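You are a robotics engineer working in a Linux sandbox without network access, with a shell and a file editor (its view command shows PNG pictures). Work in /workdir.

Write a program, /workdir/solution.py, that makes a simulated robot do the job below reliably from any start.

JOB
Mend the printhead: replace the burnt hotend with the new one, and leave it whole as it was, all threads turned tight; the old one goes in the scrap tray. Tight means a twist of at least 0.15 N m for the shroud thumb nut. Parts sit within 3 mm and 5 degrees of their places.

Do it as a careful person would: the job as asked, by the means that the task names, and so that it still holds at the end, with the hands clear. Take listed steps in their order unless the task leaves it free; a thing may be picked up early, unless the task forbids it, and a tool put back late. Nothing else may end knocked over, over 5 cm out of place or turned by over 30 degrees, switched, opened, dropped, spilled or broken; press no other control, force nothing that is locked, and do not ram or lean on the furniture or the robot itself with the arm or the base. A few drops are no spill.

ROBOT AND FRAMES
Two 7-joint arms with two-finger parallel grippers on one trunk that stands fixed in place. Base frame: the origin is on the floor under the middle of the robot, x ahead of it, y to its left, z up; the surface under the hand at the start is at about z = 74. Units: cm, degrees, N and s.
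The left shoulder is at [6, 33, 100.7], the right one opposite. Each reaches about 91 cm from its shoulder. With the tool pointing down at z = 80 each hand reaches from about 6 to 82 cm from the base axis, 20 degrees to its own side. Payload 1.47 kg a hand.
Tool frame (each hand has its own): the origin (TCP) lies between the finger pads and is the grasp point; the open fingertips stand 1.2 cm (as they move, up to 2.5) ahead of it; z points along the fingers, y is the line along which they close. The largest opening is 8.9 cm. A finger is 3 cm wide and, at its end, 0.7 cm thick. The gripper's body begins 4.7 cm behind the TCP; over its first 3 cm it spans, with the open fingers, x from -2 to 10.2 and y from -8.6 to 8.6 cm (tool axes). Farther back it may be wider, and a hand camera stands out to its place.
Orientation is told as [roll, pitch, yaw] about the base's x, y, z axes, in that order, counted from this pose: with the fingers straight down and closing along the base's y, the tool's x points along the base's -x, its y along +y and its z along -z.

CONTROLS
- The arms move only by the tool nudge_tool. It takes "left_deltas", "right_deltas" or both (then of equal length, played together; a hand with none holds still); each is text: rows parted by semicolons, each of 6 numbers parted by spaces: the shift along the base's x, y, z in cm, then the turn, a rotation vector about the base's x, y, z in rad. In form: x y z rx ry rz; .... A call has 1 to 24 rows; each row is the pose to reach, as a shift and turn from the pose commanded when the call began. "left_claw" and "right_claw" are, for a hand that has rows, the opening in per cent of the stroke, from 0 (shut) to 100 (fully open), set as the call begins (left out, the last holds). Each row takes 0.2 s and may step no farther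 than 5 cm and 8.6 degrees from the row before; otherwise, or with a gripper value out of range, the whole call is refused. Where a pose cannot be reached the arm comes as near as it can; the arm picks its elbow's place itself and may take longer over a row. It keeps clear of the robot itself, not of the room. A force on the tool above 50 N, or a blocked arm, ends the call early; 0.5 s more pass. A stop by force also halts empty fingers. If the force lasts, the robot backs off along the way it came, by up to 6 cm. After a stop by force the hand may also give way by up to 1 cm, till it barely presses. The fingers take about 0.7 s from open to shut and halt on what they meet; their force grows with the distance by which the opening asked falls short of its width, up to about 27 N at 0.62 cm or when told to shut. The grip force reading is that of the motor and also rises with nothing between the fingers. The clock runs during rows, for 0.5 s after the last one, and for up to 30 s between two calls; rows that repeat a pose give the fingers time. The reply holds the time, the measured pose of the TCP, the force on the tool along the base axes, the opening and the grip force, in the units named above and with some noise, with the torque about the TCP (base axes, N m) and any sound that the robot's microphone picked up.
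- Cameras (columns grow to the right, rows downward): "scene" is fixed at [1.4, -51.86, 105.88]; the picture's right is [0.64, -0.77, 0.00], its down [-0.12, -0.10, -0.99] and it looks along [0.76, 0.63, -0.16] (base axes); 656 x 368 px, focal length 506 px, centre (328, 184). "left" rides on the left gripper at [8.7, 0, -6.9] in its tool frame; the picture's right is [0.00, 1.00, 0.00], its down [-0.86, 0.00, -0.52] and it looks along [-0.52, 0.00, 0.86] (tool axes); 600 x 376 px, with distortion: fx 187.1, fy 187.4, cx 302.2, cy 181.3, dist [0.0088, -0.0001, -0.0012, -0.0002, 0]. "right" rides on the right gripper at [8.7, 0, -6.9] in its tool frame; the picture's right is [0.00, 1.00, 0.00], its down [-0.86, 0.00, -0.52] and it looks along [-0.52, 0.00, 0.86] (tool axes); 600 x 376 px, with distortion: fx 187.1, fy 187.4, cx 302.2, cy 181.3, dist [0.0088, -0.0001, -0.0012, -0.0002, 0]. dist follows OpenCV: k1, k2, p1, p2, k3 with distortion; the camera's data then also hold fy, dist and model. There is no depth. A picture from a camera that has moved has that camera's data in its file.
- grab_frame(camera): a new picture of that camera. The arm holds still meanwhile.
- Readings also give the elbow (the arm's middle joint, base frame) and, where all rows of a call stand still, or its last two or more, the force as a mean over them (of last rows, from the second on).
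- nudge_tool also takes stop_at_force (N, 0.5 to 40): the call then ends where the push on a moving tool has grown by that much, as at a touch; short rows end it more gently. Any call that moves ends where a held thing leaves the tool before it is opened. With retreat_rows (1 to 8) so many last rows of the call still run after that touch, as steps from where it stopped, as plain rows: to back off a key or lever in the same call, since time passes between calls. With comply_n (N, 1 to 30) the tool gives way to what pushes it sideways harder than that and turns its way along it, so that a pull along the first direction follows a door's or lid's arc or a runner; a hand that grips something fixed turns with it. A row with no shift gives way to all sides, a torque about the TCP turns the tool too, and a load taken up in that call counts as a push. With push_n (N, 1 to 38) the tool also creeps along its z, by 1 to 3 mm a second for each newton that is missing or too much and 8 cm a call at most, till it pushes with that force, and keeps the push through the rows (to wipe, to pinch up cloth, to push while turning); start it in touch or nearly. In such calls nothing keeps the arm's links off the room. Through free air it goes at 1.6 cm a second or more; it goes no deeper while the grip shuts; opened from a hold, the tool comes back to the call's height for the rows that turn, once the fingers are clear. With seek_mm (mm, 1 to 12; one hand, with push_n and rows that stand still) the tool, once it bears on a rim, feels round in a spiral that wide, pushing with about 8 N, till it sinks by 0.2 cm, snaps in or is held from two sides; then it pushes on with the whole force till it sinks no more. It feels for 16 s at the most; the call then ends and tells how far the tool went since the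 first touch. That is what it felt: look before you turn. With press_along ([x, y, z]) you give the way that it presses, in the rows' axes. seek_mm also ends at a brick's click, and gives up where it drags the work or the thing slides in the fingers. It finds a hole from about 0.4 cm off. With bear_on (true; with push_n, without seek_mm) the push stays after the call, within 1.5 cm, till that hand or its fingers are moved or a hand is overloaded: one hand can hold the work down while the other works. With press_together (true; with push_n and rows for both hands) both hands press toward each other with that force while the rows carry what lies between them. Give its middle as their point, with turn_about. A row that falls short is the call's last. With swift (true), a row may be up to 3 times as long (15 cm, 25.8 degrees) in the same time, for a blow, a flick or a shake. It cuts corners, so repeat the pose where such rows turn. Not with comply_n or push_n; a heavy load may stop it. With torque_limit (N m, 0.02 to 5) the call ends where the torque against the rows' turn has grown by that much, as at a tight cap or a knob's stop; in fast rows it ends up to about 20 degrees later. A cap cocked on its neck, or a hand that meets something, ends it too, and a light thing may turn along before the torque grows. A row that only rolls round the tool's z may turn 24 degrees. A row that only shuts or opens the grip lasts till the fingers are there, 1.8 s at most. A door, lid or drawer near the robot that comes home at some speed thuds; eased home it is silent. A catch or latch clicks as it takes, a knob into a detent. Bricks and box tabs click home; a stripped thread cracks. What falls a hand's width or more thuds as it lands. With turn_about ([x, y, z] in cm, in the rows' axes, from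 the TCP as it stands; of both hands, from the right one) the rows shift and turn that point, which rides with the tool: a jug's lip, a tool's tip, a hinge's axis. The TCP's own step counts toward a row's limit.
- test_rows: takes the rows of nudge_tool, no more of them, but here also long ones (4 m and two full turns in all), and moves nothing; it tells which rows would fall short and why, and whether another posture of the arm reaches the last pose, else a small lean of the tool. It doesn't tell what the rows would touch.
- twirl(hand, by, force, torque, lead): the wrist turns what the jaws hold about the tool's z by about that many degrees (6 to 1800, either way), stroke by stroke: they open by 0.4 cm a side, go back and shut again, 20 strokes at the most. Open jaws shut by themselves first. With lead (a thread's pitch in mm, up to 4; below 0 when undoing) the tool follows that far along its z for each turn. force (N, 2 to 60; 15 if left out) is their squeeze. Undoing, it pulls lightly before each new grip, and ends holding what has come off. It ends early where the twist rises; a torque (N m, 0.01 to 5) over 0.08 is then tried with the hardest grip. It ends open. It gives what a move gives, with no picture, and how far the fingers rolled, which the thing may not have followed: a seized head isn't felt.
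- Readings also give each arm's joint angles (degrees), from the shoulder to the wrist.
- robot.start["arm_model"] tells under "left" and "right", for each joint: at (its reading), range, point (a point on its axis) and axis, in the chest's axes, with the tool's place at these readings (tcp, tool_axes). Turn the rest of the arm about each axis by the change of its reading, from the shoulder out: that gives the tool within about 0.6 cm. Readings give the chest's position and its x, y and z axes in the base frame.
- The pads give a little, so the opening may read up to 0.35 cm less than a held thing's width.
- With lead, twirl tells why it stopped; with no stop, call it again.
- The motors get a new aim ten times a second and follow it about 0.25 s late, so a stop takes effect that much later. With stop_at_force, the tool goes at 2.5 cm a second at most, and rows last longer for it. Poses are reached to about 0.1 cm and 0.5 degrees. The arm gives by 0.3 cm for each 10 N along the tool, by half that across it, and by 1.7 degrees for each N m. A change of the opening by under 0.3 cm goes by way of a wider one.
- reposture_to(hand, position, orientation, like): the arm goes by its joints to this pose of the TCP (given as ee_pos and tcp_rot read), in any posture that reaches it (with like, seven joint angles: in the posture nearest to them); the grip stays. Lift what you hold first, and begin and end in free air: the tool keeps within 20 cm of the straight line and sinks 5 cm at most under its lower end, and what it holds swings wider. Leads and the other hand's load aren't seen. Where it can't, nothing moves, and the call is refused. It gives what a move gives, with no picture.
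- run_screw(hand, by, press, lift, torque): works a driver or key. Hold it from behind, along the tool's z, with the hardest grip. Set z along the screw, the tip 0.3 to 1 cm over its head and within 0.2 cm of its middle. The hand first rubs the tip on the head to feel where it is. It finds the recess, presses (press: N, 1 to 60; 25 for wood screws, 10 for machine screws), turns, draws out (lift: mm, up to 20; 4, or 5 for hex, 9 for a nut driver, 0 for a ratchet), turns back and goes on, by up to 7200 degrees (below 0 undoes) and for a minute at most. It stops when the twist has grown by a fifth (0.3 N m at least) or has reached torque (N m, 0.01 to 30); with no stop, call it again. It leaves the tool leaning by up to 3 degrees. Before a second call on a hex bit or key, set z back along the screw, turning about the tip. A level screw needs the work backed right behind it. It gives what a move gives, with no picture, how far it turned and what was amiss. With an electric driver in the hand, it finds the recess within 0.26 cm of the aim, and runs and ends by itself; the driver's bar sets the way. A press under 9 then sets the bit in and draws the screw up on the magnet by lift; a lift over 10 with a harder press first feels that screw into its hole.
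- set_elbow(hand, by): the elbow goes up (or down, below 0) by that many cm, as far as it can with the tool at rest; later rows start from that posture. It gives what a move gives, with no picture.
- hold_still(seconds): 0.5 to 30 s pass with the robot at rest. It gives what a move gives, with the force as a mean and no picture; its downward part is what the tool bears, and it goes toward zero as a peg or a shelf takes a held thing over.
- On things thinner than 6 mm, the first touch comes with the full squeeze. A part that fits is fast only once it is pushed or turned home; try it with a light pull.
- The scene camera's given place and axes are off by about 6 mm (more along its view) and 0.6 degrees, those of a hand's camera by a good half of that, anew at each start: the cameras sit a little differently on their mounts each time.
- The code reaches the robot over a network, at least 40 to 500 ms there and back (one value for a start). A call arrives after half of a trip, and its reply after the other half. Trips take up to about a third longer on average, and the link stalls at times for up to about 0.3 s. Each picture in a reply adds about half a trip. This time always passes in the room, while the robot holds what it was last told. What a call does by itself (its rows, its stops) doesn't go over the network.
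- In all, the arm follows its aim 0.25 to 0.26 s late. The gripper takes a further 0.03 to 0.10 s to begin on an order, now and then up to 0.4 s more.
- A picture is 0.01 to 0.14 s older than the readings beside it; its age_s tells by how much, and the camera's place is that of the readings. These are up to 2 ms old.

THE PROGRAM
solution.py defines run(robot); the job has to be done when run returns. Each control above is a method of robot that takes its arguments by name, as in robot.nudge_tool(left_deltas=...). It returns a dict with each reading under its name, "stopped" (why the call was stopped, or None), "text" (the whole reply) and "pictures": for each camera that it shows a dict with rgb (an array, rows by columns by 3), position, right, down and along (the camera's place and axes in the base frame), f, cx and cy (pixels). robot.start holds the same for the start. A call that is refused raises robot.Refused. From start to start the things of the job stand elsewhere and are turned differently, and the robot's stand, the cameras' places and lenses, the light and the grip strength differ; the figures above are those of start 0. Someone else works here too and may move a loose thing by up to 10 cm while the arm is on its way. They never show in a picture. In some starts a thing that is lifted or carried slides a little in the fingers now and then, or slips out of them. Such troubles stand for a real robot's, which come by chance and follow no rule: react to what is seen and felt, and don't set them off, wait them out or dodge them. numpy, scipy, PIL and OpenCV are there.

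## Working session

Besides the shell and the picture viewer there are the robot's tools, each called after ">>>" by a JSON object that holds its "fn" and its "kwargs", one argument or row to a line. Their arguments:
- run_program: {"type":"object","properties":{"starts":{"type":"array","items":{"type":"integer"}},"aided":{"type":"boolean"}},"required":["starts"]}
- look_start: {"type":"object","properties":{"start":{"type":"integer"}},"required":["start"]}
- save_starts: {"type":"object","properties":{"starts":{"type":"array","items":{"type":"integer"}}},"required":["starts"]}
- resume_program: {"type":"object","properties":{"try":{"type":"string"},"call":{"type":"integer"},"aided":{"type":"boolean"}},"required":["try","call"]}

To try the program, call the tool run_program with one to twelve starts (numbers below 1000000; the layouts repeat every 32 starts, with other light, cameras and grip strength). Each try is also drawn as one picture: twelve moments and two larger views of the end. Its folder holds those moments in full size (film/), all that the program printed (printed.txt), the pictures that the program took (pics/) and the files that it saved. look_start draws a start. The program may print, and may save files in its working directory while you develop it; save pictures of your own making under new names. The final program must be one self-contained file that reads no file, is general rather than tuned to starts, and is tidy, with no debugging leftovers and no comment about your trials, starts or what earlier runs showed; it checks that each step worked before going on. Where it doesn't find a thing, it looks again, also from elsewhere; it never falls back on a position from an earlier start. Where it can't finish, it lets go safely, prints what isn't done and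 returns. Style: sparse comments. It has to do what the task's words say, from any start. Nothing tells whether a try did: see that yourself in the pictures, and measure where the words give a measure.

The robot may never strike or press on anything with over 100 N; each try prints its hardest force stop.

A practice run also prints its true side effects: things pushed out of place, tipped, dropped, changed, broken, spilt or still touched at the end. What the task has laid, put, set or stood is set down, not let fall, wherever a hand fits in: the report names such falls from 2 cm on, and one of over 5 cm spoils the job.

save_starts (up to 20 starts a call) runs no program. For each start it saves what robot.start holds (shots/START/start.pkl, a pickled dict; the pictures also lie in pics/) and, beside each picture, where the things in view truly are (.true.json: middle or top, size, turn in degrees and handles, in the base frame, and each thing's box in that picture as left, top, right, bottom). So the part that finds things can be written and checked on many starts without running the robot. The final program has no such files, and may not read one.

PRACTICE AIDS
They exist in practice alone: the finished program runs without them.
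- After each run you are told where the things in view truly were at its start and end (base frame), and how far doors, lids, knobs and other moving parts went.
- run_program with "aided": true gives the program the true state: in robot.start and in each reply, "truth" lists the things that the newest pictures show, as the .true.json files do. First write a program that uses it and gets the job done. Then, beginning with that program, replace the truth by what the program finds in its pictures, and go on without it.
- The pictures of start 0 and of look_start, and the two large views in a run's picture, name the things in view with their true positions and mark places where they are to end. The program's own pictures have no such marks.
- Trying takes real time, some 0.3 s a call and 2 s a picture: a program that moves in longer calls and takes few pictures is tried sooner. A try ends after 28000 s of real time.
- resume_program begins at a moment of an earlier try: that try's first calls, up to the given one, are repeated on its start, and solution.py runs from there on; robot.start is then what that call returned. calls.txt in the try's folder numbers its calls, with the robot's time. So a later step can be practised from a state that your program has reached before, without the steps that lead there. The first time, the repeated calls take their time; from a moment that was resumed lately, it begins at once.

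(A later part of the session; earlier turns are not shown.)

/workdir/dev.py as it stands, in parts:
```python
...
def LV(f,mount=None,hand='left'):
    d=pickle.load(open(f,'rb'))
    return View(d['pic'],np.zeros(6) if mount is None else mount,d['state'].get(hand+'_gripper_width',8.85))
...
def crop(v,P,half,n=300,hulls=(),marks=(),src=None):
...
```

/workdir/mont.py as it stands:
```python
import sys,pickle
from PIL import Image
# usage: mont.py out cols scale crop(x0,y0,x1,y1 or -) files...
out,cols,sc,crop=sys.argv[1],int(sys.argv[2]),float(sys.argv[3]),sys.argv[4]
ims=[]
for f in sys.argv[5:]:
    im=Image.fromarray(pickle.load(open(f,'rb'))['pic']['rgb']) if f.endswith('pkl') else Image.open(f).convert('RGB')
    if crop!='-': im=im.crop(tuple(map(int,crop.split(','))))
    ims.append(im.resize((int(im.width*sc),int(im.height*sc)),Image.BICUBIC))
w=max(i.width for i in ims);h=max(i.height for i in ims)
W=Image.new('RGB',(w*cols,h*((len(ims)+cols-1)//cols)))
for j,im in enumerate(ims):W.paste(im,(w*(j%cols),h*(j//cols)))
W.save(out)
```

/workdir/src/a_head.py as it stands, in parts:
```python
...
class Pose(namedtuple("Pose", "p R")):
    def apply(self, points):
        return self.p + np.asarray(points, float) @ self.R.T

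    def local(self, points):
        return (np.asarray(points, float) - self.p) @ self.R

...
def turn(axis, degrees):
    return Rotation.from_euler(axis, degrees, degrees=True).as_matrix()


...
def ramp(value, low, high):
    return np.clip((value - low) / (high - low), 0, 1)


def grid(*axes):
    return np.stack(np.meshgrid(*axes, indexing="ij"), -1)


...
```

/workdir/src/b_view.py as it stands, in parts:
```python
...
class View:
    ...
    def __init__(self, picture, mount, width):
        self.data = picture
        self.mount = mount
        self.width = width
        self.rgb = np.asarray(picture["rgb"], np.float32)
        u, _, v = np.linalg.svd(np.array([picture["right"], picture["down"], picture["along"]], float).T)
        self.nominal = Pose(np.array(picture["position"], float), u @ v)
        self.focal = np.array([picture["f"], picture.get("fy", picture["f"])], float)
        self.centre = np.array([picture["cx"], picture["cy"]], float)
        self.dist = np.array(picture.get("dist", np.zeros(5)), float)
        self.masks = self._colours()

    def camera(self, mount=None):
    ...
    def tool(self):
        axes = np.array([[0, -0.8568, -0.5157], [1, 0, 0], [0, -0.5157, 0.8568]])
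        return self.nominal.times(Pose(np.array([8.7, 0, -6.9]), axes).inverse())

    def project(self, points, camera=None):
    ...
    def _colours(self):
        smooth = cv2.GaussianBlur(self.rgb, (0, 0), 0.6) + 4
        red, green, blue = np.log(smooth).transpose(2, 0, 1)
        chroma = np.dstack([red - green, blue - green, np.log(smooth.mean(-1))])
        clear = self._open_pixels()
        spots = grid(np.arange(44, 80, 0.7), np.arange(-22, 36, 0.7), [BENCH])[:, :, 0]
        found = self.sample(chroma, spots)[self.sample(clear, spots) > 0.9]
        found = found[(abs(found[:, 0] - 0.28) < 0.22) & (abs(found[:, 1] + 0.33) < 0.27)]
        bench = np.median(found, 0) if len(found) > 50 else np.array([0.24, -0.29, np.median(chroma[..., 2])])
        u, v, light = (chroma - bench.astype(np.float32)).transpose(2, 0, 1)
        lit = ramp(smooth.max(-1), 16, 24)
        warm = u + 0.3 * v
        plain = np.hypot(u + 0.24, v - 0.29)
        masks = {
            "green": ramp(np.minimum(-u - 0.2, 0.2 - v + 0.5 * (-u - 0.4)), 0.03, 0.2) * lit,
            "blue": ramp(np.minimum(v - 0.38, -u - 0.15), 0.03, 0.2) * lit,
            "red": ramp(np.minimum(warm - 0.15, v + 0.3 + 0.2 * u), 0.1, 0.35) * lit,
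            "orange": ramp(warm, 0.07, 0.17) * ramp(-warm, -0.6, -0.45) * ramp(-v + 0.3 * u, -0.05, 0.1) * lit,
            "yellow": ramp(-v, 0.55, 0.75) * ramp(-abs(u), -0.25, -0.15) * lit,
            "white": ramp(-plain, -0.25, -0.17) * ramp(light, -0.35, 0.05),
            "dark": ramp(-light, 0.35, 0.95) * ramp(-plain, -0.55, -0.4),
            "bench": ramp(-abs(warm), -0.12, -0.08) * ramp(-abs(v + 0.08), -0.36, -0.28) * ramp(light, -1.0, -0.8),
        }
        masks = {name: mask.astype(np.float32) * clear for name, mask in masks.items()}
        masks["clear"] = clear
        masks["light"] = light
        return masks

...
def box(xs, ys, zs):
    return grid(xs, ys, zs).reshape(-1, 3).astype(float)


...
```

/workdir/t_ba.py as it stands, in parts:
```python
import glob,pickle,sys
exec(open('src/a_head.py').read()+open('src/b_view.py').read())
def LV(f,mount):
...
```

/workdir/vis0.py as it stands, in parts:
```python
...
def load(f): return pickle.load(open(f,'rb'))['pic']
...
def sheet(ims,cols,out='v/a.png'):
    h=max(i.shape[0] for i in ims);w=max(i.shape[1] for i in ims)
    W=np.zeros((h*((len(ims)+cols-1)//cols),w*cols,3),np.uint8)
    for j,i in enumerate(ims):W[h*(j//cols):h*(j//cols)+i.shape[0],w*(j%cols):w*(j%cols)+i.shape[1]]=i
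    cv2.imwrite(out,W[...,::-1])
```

```bash
cd /workdir && head -c 1500 runs/009_start0/calls.txt | cut -c1-260; echo; tail -5 runs/009_start0/calls.txt | cut -c1-300; ls runs/009_start0/pics | head -8; cat runs/009_start0/pics/$(ls runs/009_start0/pics | grep json | sed -n 5p) | head -c 700; echo; cat runs/*/log.txt | sed -n 's/.*J7 [-0-9.]* //p' | cut -c1-125 | sed 's/[-0-9.]\+/N/g' | sort | uniq -c | sort -rn | head -20; cat exp7.py
```

```text
1 2.2 s nudge_tool
2 3.3 s nudge_tool
3 4.7 s nudge_tool
4 4.9 s grab_frame
5 10.7 s nudge_tool
6 11.8 s hold_still
7 13.2 s nudge_tool
8 14.6 s nudge_tool
9 14.8 s grab_frame
10 18.9 s nudge_tool
11 20.0 s hold_still
12 21.4 s nudge_tool
13 22.8 s nudge_tool
14 23.0 s grab_frame
15 26.6 s nudge_tool
16 27.8 s hold_still
17 29.1 s nudge_tool
18 30.6 s nudge_tool
19 30.7 s grab_frame
20 33.9 s nudge_tool
21 35.0 s hold_still
22 35.9 s nudge_tool
23 37.3 s nudge_tool
24 37.5 s grab_frame
25 40.7 s nudge_tool
26 41.8 s hold_still
27 42.7 s nudge_tool
28 44.1 s nudge_tool
29 44.3 s grab_frame
30 47.6 s nudge_tool
31 48.8 s hold_still
32 50.2 s nudge_tool
33 52.8 s nudge_tool
34 53.8 s nudge_tool
35 53.9 s grab_frame
36 55.7 s nudge_tool
37 55.8 s grab_frame
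38 80.6 s twirl
39 80.8 s grab_frame
40 82.0 s hold_still
41 114.7 s twirl
42 114.8 s grab_frame
43 147.3 s twirl
44 147.5 s grab_frame
45 180.5 s twirl
46 180.7 s grab_frame
47 213.2 s twirl
48 213.4 s grab_frame
49 246.0 s twirl
50 246.1 s grab_frame
51 263.6 s twirl
52 263.8 s grab_frame
53 264.9 s nudge_tool
54 265.0 s grab_frame
55 269.6 s nudge_tool
56 272.6 s nudge_tool
57 272.8 s grab_frame
58 275.5 s nudge_tool
59 275.6 s grab_frame
60 276.9 s hold_still
61 278.3 s nudge_tool
62 279.6 s nudge_tool
63 279.7 s grab_frame
64 282.2 s nudge_tool
65 283.4 s nudge_tool
66 284.7 s nudge_tool
67 284.9 s grab_frame
68 286.0 s nudge_tool
69 286.2 s grab_frame
70 288.7 s nudge_tool
71 289.8 s nudge_tool
72 289.9 s grab_frame
73 3

169 577.8 s nudge_tool
170 578.7 s nudge_tool
171 578.8 s grab_frame
172 582.6 s nudge_tool
173 582.7 s grab_frame
144_left.json
144_left.png
148_left.json
148_left.png
150_left.json
150_left.png
152_left.json
152_left.png
{"position": [57.39, 5.52, 92.13], "right": [0.0041, 1.0, 0.0008], "down": [0.8577, -0.0039, 0.5141], "along": [0.5141, -0.0015, -0.8577], "f": 187.1, "cx": 302.2, "cy": 181.3, "fy": 187.4, "dist": [0.0088, -0.0001, -0.0012, -0.0002, 0], "model": "radial", "age_s": 0.025}
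    166  
     17  {'fingers rolled': N, 'strokes': N}
     11  {'stops so far': 'N, the hardest at N N'}
      7 stopped in row N (left hand): the torque grew by the amount asked; the commanded pose is now the measured one {'stopped in ro
      5 the twist at the wrist rose to the torque asked for {'fingers rolled': N, 'strokes': N}
      5 stopped in row N (left hand): the force on the tool changed by as much as was asked; the commanded pose now li {'stopped in r
      5 stopped in row N (left hand): the force on the tool changed by as much as was asked; the commanded pose now l {'stopped in r
      2 stopped in row N (left hand): it sank and bears again, or is held from two sides; the commanded pose is now th {'the left too
      2 it has come off its thread and is still held {'fingers rolled': N, 'strokes': N}
      1 stopped in row N (left hand): the force on the tool passed its limit at N N (the readings are from after the  {'stops so far
      1 stopped in row N (left hand): the force on the tool changed by as much as was asked; the commanded pose now l {'stops so far
def run(robot):
    a=Arm(robot,'left');a.last=robot.hold_still(seconds=0.5)
    a.go([66.0,5.5,80.2],ori(0),stop_at_force=4);fine(a,[66.0,5.5,80.2],ori(0));look(a,'b0')
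    claw(a,0);look(a,'b1','burnt')
    a.rows([[0,0,0.1*(i+1),0,0,0] for i in range(20)],stop_at_force=15);look(a,'b2','burnt')
    if a.last['stopped']:return
    up(a,3);look(a,'b3','burnt')
    a.go([62,-7,85],ori(0));a.go([62,-7,78.3],ori(0));down(a,2);a.show('set');claw(a,45);up(a,3);look(a,'b4','burnt')
    up(a,6)
    a.go([66.5,10,87],ori(100))
    h=np.array([68.1,21.1,75.1])
    a.go(h+[0,0,9],ori(133))
    d=np.array([np.cos(np.radians(133)),np.sin(np.radians(133)),0])
    a.go(h-0.2*d+[0,0,2.3],ori(133));fine(a,h-0.2*d+[0,0,2.3],ori(133));look(a,'n2')
    claw(a,0);up(a,9);look(a,'n3','new')
    a.go([65.75,5.5,85],ori(0));look(a,'n4','new')
    a.go([65.75,5.5,82],ori(0));fine(a,[65.75,5.5,82],ori(0));look(a,'n5','new')
    down(a,0.75);look(a,'n6','new')
    a.rows([[0.04*(i+1),0,0,0,0,0] for i in range(15)],stop_at_force=2.5);look(a,'n7','new')
    down(a,1.6,f=6,step=0.1);look(a,'n8','new');log(a.last['text'][-300:])
    down(a,0.8,f=15,step=0.1);look(a,'n9','new');log(a.last['text'][-300:])
    claw(a,42);up(a,4);look(a,'n10','new')
    a.go([54,3,86],ori(0),claw=62);a.go([54.1,3.1,78.45],ori(0));fine(a,[54.1,3.1,78.45],ori(0));claw(a,0);look(a,'s0','fan')
    up(a,7);a.go([66.5,5.5,85],ori(0));a.go([66.5,5.5,83.5],ori(0));fine(a,[66.5,5.5,83.5],ori(0));look(a,'s1','fan')
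    down(a,2,step=0.1);look(a,'s2','fan')
```

```bash
cd /workdir
python3 - <<'EOF'
import re
s=open('src/b_view.py').read()
s=s.replace('''            "red": ramp(np.minimum(warm - 0.15, v + 0.3 + 0.2 * u), 0.1, 0.35) * lit,
            "orange": ramp(warm, 0.07, 0.17) * ramp(-warm, -0.6, -0.45) * ramp(-v + 0.3 * u, -0.05, 0.1) * lit,
''','''            "red": ramp(u, 0.1, 0.4) * ramp(hue, -0.62, -0.45) * lit,
            "orange": ramp(warm, 0.05, 0.15) * ramp(-hue, 0.4, 0.55) * lit,
''')
s=s.replace('''        plain = np.hypot(u + 0.24, v - 0.29)
''','''        plain = np.hypot(u + 0.24, v - 0.29)
        hue = np.expm1(v - 0.29) / np.maximum(np.expm1(u + 0.24), 0.05)
''')
s=s.replace('''            "dark": ramp(-light, 0.35, 0.95) * ramp(-plain, -0.55, -0.4),
''','''            "grey": ramp(-light, 0.2, 0.6) * ramp(-plain, -0.33, -0.23),
''')
open('src/b_view.py','w').write(s)
EOF
sed -i "s/'dark':/'grey':/" dev.py
cat > src/c_fit.py <<'EOF'


# ---------------------------------------------------------------- shapes

def cylinder(radius, low, high, axis=2, at=(0, 0)):
    angles = np.arange(14) * np.pi / 7
    points = [(at[0] + radius * np.cos(a), at[1] + radius * np.sin(a), h) for a in angles for h in (low, high)]
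    return np.roll(points, axis - 2, axis=1)


class Shape:
    """Convex, coloured pieces that are stacked along one axis."""

    def __init__(self, axis, pieces, rests):
        self.axis = axis
        self.pieces = pieces
        self.rests = rests
        self.colours = list(dict.fromkeys(colour for colour, _ in pieces if colour))
        self.corners = np.vstack([points for _, points in pieces])
        self.low, self.high = self.corners.min(0), self.corners.max(0)

    def lying(self, point, yaw, rest):
        axes = turn("z", yaw) @ rest
        return Pose(np.array([point[0], point[1], BENCH - (self.corners @ axes.T)[:, 2].min()]), axes)

    def draw(self, view, pose, pixels, softness, grow):
        camera = view.camera()
        eye = pose.local(camera.p)[self.axis]
        layers = np.zeros((len(self.colours), len(pixels)))
        for colour, points in sorted(self.pieces, key=lambda piece: -self._gap(piece[1], eye)):
            corners = view.project(pose.apply(points), camera)
            outline = corners[cv2.convexHull(corners.astype(np.float32), returnPoints=False).ravel()]
            edges = np.roll(outline, -1, 0) - outline
            normals = edges[:, ::-1] * [1, -1] / (np.linalg.norm(edges, axis=1)[:, None] + 1e-9)
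            outside = (normals @ pixels.T - (normals * outline).sum(1)[:, None]).max(0) - (grow if colour else 0)
            cover = 0.5 - 0.5 * np.tanh(0.85 * outside / softness)
            layers *= 1 - cover
            if colour:
                layers[self.colours.index(colour)] += cover
        return layers

    def _gap(self, points, eye):
        along = points[:, self.axis]
        return max(along.min() - eye, eye - along.max(), 0)


def hotend_shape(fins, block):
    return Shape(0, [(None, cylinder(0.3, -3.5, -2.85, 0)), (block, box((-2.85, -1.7), (-0.8, 0.8), (-0.8, 0.8))),
                     (fins, box((-1.4, 1.4), (-1.1, 1.1), (-1.1, 1.1))), (fins, cylinder(0.55, 1.4, 2.15, 0)),
                     (fins, cylinder(0.8, 2.15, 2.55, 0))], [np.eye(3)])


NEW_HOTEND = hotend_shape("red", "blue")
BURNT_HOTEND = hotend_shape("grey", "grey")
NUT = Shape(2, [("green", cylinder(0.62, -0.85, -0.55)), ("green", cylinder(1.08, -0.55, 0.85)),
                (None, cylinder(0.43, 0.85, 0.85))], [np.eye(3), turn("y", 180), turn("y", 90)])
SHROUD = Shape(2, [("orange", box((-2.3, 2.3), (-2.3, -2.0), (-1.4, 0.1))),
                   ("orange", box((-2.3, 2.3), (2.0, 2.3), (-1.4, 0.1))),
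                   ("orange", box((-2.3, 2.3), (-2.3, 2.3), (0.1, 0.4))),
                   ("orange", box((-0.88, 0.88), (-5.7, 5.7), (0.1, 0.4))),
                   (None, box((-2, 2), (-2, 2), (0.4, 1.4)))], [np.eye(3), turn("y", 180), turn("y", 90)])
TRAY = Shape(2, [("yellow", box((-6.4, 6.4), (-4.9, 4.9), (-1.4, 1.4)))], [np.eye(3)])


class Outline:
    """What a picture shows of a shape's colours round the place where it is expected."""

    def __init__(self, shape, view, pose, blur):
        self.shape, self.view = shape, view
        self.softness = np.hypot(blur, 0.6)
        corners = view.project(pose.apply(shape.corners))
        margin = 4 + 3.5 * blur
        low = np.clip(corners.min(0) - margin, 0, view.size - 1).astype(int)
        high = np.clip(corners.max(0) + margin, 0, view.size - 1).astype(int) + 1
        step = max(1, round(np.sqrt(np.prod(high - low) / 3000) * (1 + 0.2 * blur)))
        self.pixels = grid(np.arange(low[0], high[0], step), np.arange(low[1], high[1], step)).reshape(-1, 2)
        at = self.pixels[:, 1], self.pixels[:, 0]
        clear = cv2.GaussianBlur(view.masks["clear"], (0, 0), blur)[at]
        self.seen = np.array([cv2.GaussianBlur(view.masks[c], (0, 0), blur)[at] for c in shape.colours])
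        self.seen /= np.maximum(clear, 0.05)
        # Where neither the bench nor the shape shows, something else may be hiding it.
        known = cv2.dilate(sum(view.masks[c] for c in ["bench"] + shape.colours), np.ones((3, 3)))[at]
        self.weight = view.masks["clear"][at] * (0.4 + 0.6 * ramp(known, 0.2, 0.6))
        self.scale = 12 * step * np.sqrt(self.softness / (np.ptp(corners, axis=0).sum() + 1))

    def misfit(self, pose, grow):
        drawn = self.shape.draw(self.view, pose, self.pixels, self.softness, grow)
        return ((drawn - self.seen) * self.weight * self.scale).ravel()

    def overlap(self, pose):
        drawn = self.shape.draw(self.view, pose, self.pixels, self.softness, 0.3)
        weight = self.weight * np.where(drawn.sum(0) > 0.02, 1, 0.5)
        return (np.minimum(drawn, self.seen) * weight).sum() / ((np.maximum(drawn, self.seen) * weight).sum() + 10)


def fit(shape, views, start, spread, axes=np.eye(3), blurs=(2.5, 0.8)):
    """The pose near start that matches the views best, and how well (0 to 1).

    spread: how far it may be expected to be off, along the axes in cm and about them in degrees.
    """
    spread = np.array(spread, float)
    free = spread > 0

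    def posed(values):
        change = np.zeros(6)
        change[free] = values[1:] * spread[free]
        spin = Rotation.from_rotvec(axes @ np.radians(change[3:])).as_matrix()
        return Pose(start.p + axes @ change[:3], spin @ start.R)

    values = np.zeros(1 + free.sum())
    for blur in blurs:
        outlines = [Outline(shape, view, posed(values), blur) for view in views]
        values = least_squares(
            lambda x: np.concatenate([o.misfit(posed(x), 0.3 + 0.6 * x[0]) for o in outlines] + [x]),
            values, x_scale="jac", ftol=2e-3, max_nfev=12).x
    pose = posed(values)
    return pose, np.mean([outline.overlap(pose) for outline in outlines])
EOF
python3 - <<'EOF'
s=open('/workdir/src/b_view.py').read()
s=s.replace("        self.masks = self._colours()\n","        self.size = np.array(self.rgb.shape[1::-1])\n        self.masks = self._colours()\n")
open('/workdir/src/b_view.py','w').write(s)
EOF
cat >> dev.py <<'EOF'
def truth_pose(t):
    R=turn('z',t['yaw']+90);c=np.array(t['centre'],float)
    if 'hotend' in t['name']: c=c+R[:,0]*0.3
    if 'tray' in t['name']: R=turn('z',t['yaw'])
    if 'nut' in t['name']: c[2]=np.mean(t['foot_top_z'])
    return Pose(c,R)
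def show_fit(v,shape,P,half,n=300):
    return crop(v,P.p,half,n,[P.apply(p) for c,p in shape.pieces])
def err(P,T):
    return 'd',T.local(P.p).round(2),'rot',np.degrees(Rotation.from_matrix(T.R.T@P.R).as_rotvec()).round(1)
EOF
cat > t1.py <<'EOF'
from dev import *
m=np.load('cal0.npy')[:6]
rng=np.random.default_rng(0)
ims=[]
def go(f,name,shape,spread,half,hand=False):
    v=LV(f,m);d=pickle.load(open(f,'rb'))
    ts=[t for t in d['f']['truth'] if name in t['name']]
    if not ts: print(f,'none');return
    t=min(ts,key=lambda t:np.linalg.norm(np.array(t['centre'])-v.tool().p));T=truth_pose(t)
    ax=v.tool().R if hand else np.eye(3);sp=np.array(spread)
    e=rng.normal(size=6)*np.minimum(sp,[.3,.3,.05,2,2,8])
    S=Pose(T.p+ax@e[:3],Rotation.from_rotvec(ax@np.radians(e[3:])).as_matrix()@T.R)
    t0=time.time();P,s=fit(shape,[v],S,spread,ax);print(f[5:],name,*err(P,T),'score %.2f t %.2f'%(s,time.time()-t0))
    ims.append(show_fit(v,shape,P,half))
tb=(1,1,0,0,0,20)
for k in range(3):go('runs/008_start0/n%d.pkl'%k,'new',NEW_HOTEND,tb,4.5)
for k in (3,4,5,7):go('runs/009_start0/n%d.pkl'%k,'new',NEW_HOTEND,(.3,.05,.1,1,5,1),4.5,True)
go('runs/009_start0/n10.pkl','new',NEW_HOTEND,(.3,.3,.2,3,3,3),4.5)
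go('runs/009_start0/b4.pkl','burnt',BURNT_HOTEND,tb,4.5)
for f in('p1','p2','q2'):go('runs/007_start0/%s.pkl'%f,'nut',NUT,(1,1,0,0,0,0),2.5)
for f in('007_start0/q1','005_start0/up','005_start0/up2','012_start0/d','012_start0/nut0','012_start0/nut1'):go('runs/%s.pkl'%f,'nut',NUT,(.3,.05,.05,0,5,0),2.5,True)
for f in('007_start0/s5','010_start0/s3'):go('runs/%s.pkl'%f,'fan',SHROUD,tb,6.5)
for f in('007_start0/s1','007_start0/s3','007_start0/s4','009_start0/s1'):go('runs/%s.pkl'%f,'fan',SHROUD,(.3,.1,.1,1,5,1),6.5,True)
sheet(ims,6)
EOF
python3 t1.py
```

```text
008_start0/n0.pkl new d [0.08 0.01 0.  ] rot [0.  0.  0.1] score 0.80 t 0.04
008_start0/n1.pkl new d [0.02 0.03 0.  ] rot [ 0.   0.  -0.2] score 0.73 t 0.05
008_start0/n2.pkl new d [-0.06  0.02  0.  ] rot [0.  0.  0.3] score 0.76 t 0.08
009_start0/n3.pkl new d [ 0.08  0.05 -0.09] rot [-1.2 -1.9  0. ] score 0.71 t 0.07
009_start0/n4.pkl new d [-0.19  0.08 -0.  ] rot [ 0.9  0.8 -0.4] score 0.87 t 0.06
009_start0/n5.pkl new d [-0.07  0.01 -0.04] rot [-0.3 -1.7 -0. ] score 0.87 t 0.06
009_start0/n7.pkl new d [-0.05 -0.01 -0.07] rot [-1.1 -1.6 -0.3] score 0.88 t 0.06
009_start0/n10.pkl new d [-0.07  0.06 -0.01] rot [ 0.8 -4.   0.2] score 0.87 t 0.07
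009_start0/b4.pkl burnt d [-0.08  0.07  0.  ] rot [0.  0.  0.9] score 0.75 t 0.05
007_start0/p1.pkl nut d [0.02 0.02 0.  ] rot [0. 0. 0.] score 0.73 t 0.02
007_start0/p2.pkl nut d [0.06 0.1  0.  ] rot [0. 0. 0.] score 0.73 t 0.03
007_start0/q2.pkl nut d [ 0.03 -0.08  0.  ] rot [0. 0. 0.] score 0.70 t 0.02
007_start0/q1.pkl nut d [ 0.04 -0.08 -0.12] rot [-1.9 -0.2  0. ] score 0.80 t 0.04
005_start0/up.pkl nut d [ 0.01 -0.07 -0.01] rot [1.6 0.1 0. ] score 0.82 t 0.03
005_start0/up2.pkl nut d [-0.    0.1  -0.06] rot [13.1  1.3  0. ] score 0.55 t 0.05
012_start0/d.pkl nut d [-0.03 -0.06  0.  ] rot [12.2  1.9 -0. ] score 0.59 t 0.05
012_start0/nut0.pkl nut d [ 0.03  0.31 -0.04] rot [-0.2 -0.   1.4] score 0.64 t 0.03
012_start0/nut1.pkl nut d [-0.06  0.12 -0.03] rot [-0.3 -0.   1.9] score 0.50 t 0.04
007_start0/s5.pkl fan d [ 0.07 -0.05  0.  ] rot [0.  0.  0.2] score 0.73 t 0.04
010_start0/s3.pkl fan d [0.02 0.03 0.  ] rot [ 0.  0. -0.] score 0.79 t 0.04
007_start0/s1.pkl fan d [ 0.12  0.05 -0.23] rot [-0.1  7.   0.3] score 0.60 t 0.12
007_start0/s3.pkl fan d [ 0.1   0.   -0.25] rot [0.2 3.  0.3] score 0.73 t 0.05
007_start0/s4.pkl fan d [ 0.26  0.03 -0.3 ] rot [-1.4  3.4 -1.1] score 0.70 t 0.08
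009_start0/s1.pkl fan d [ 0.26  0.09 -0.37] rot [-1.3  5.7 -1. ] score 0.72 t 0.06
```

View /workdir/v/a.png

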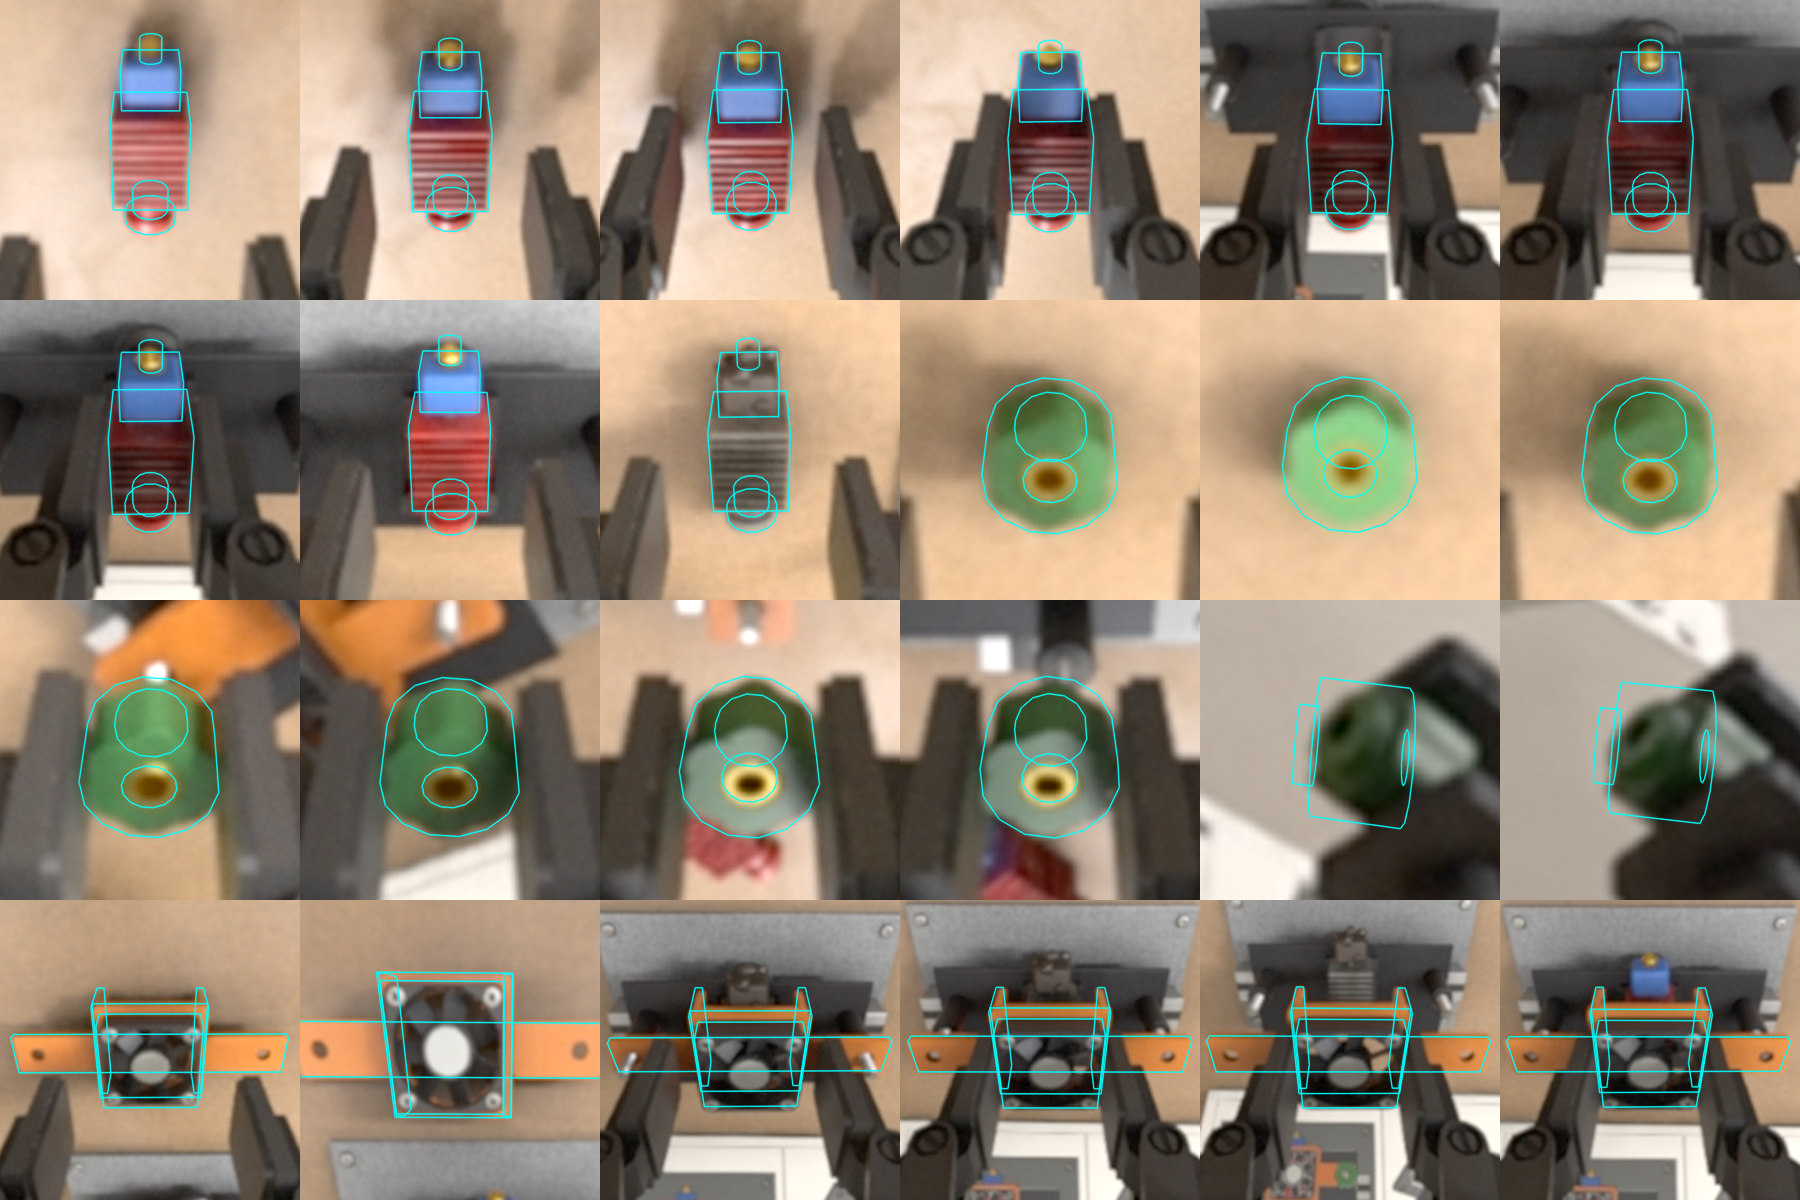

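```bash
cd /workdir && ls runs/011_start1/film; python3 mont.py v/a.png 3 1.0 - runs/011_start1/film/*0[4-9]*.png 2>&1 | tail -1; python3 -c "
from PIL import Image;print(Image.open('v/a.png').size)"
```

```text
00_0s.png
01_6s.png
02_6s.png
03_11s.png
04_17s.png
05_23s.png
06_23s.png
07_30s.png
08_36s.png
09_43s.png
10_43s.png
11_47s.png
(1920, 800)
```

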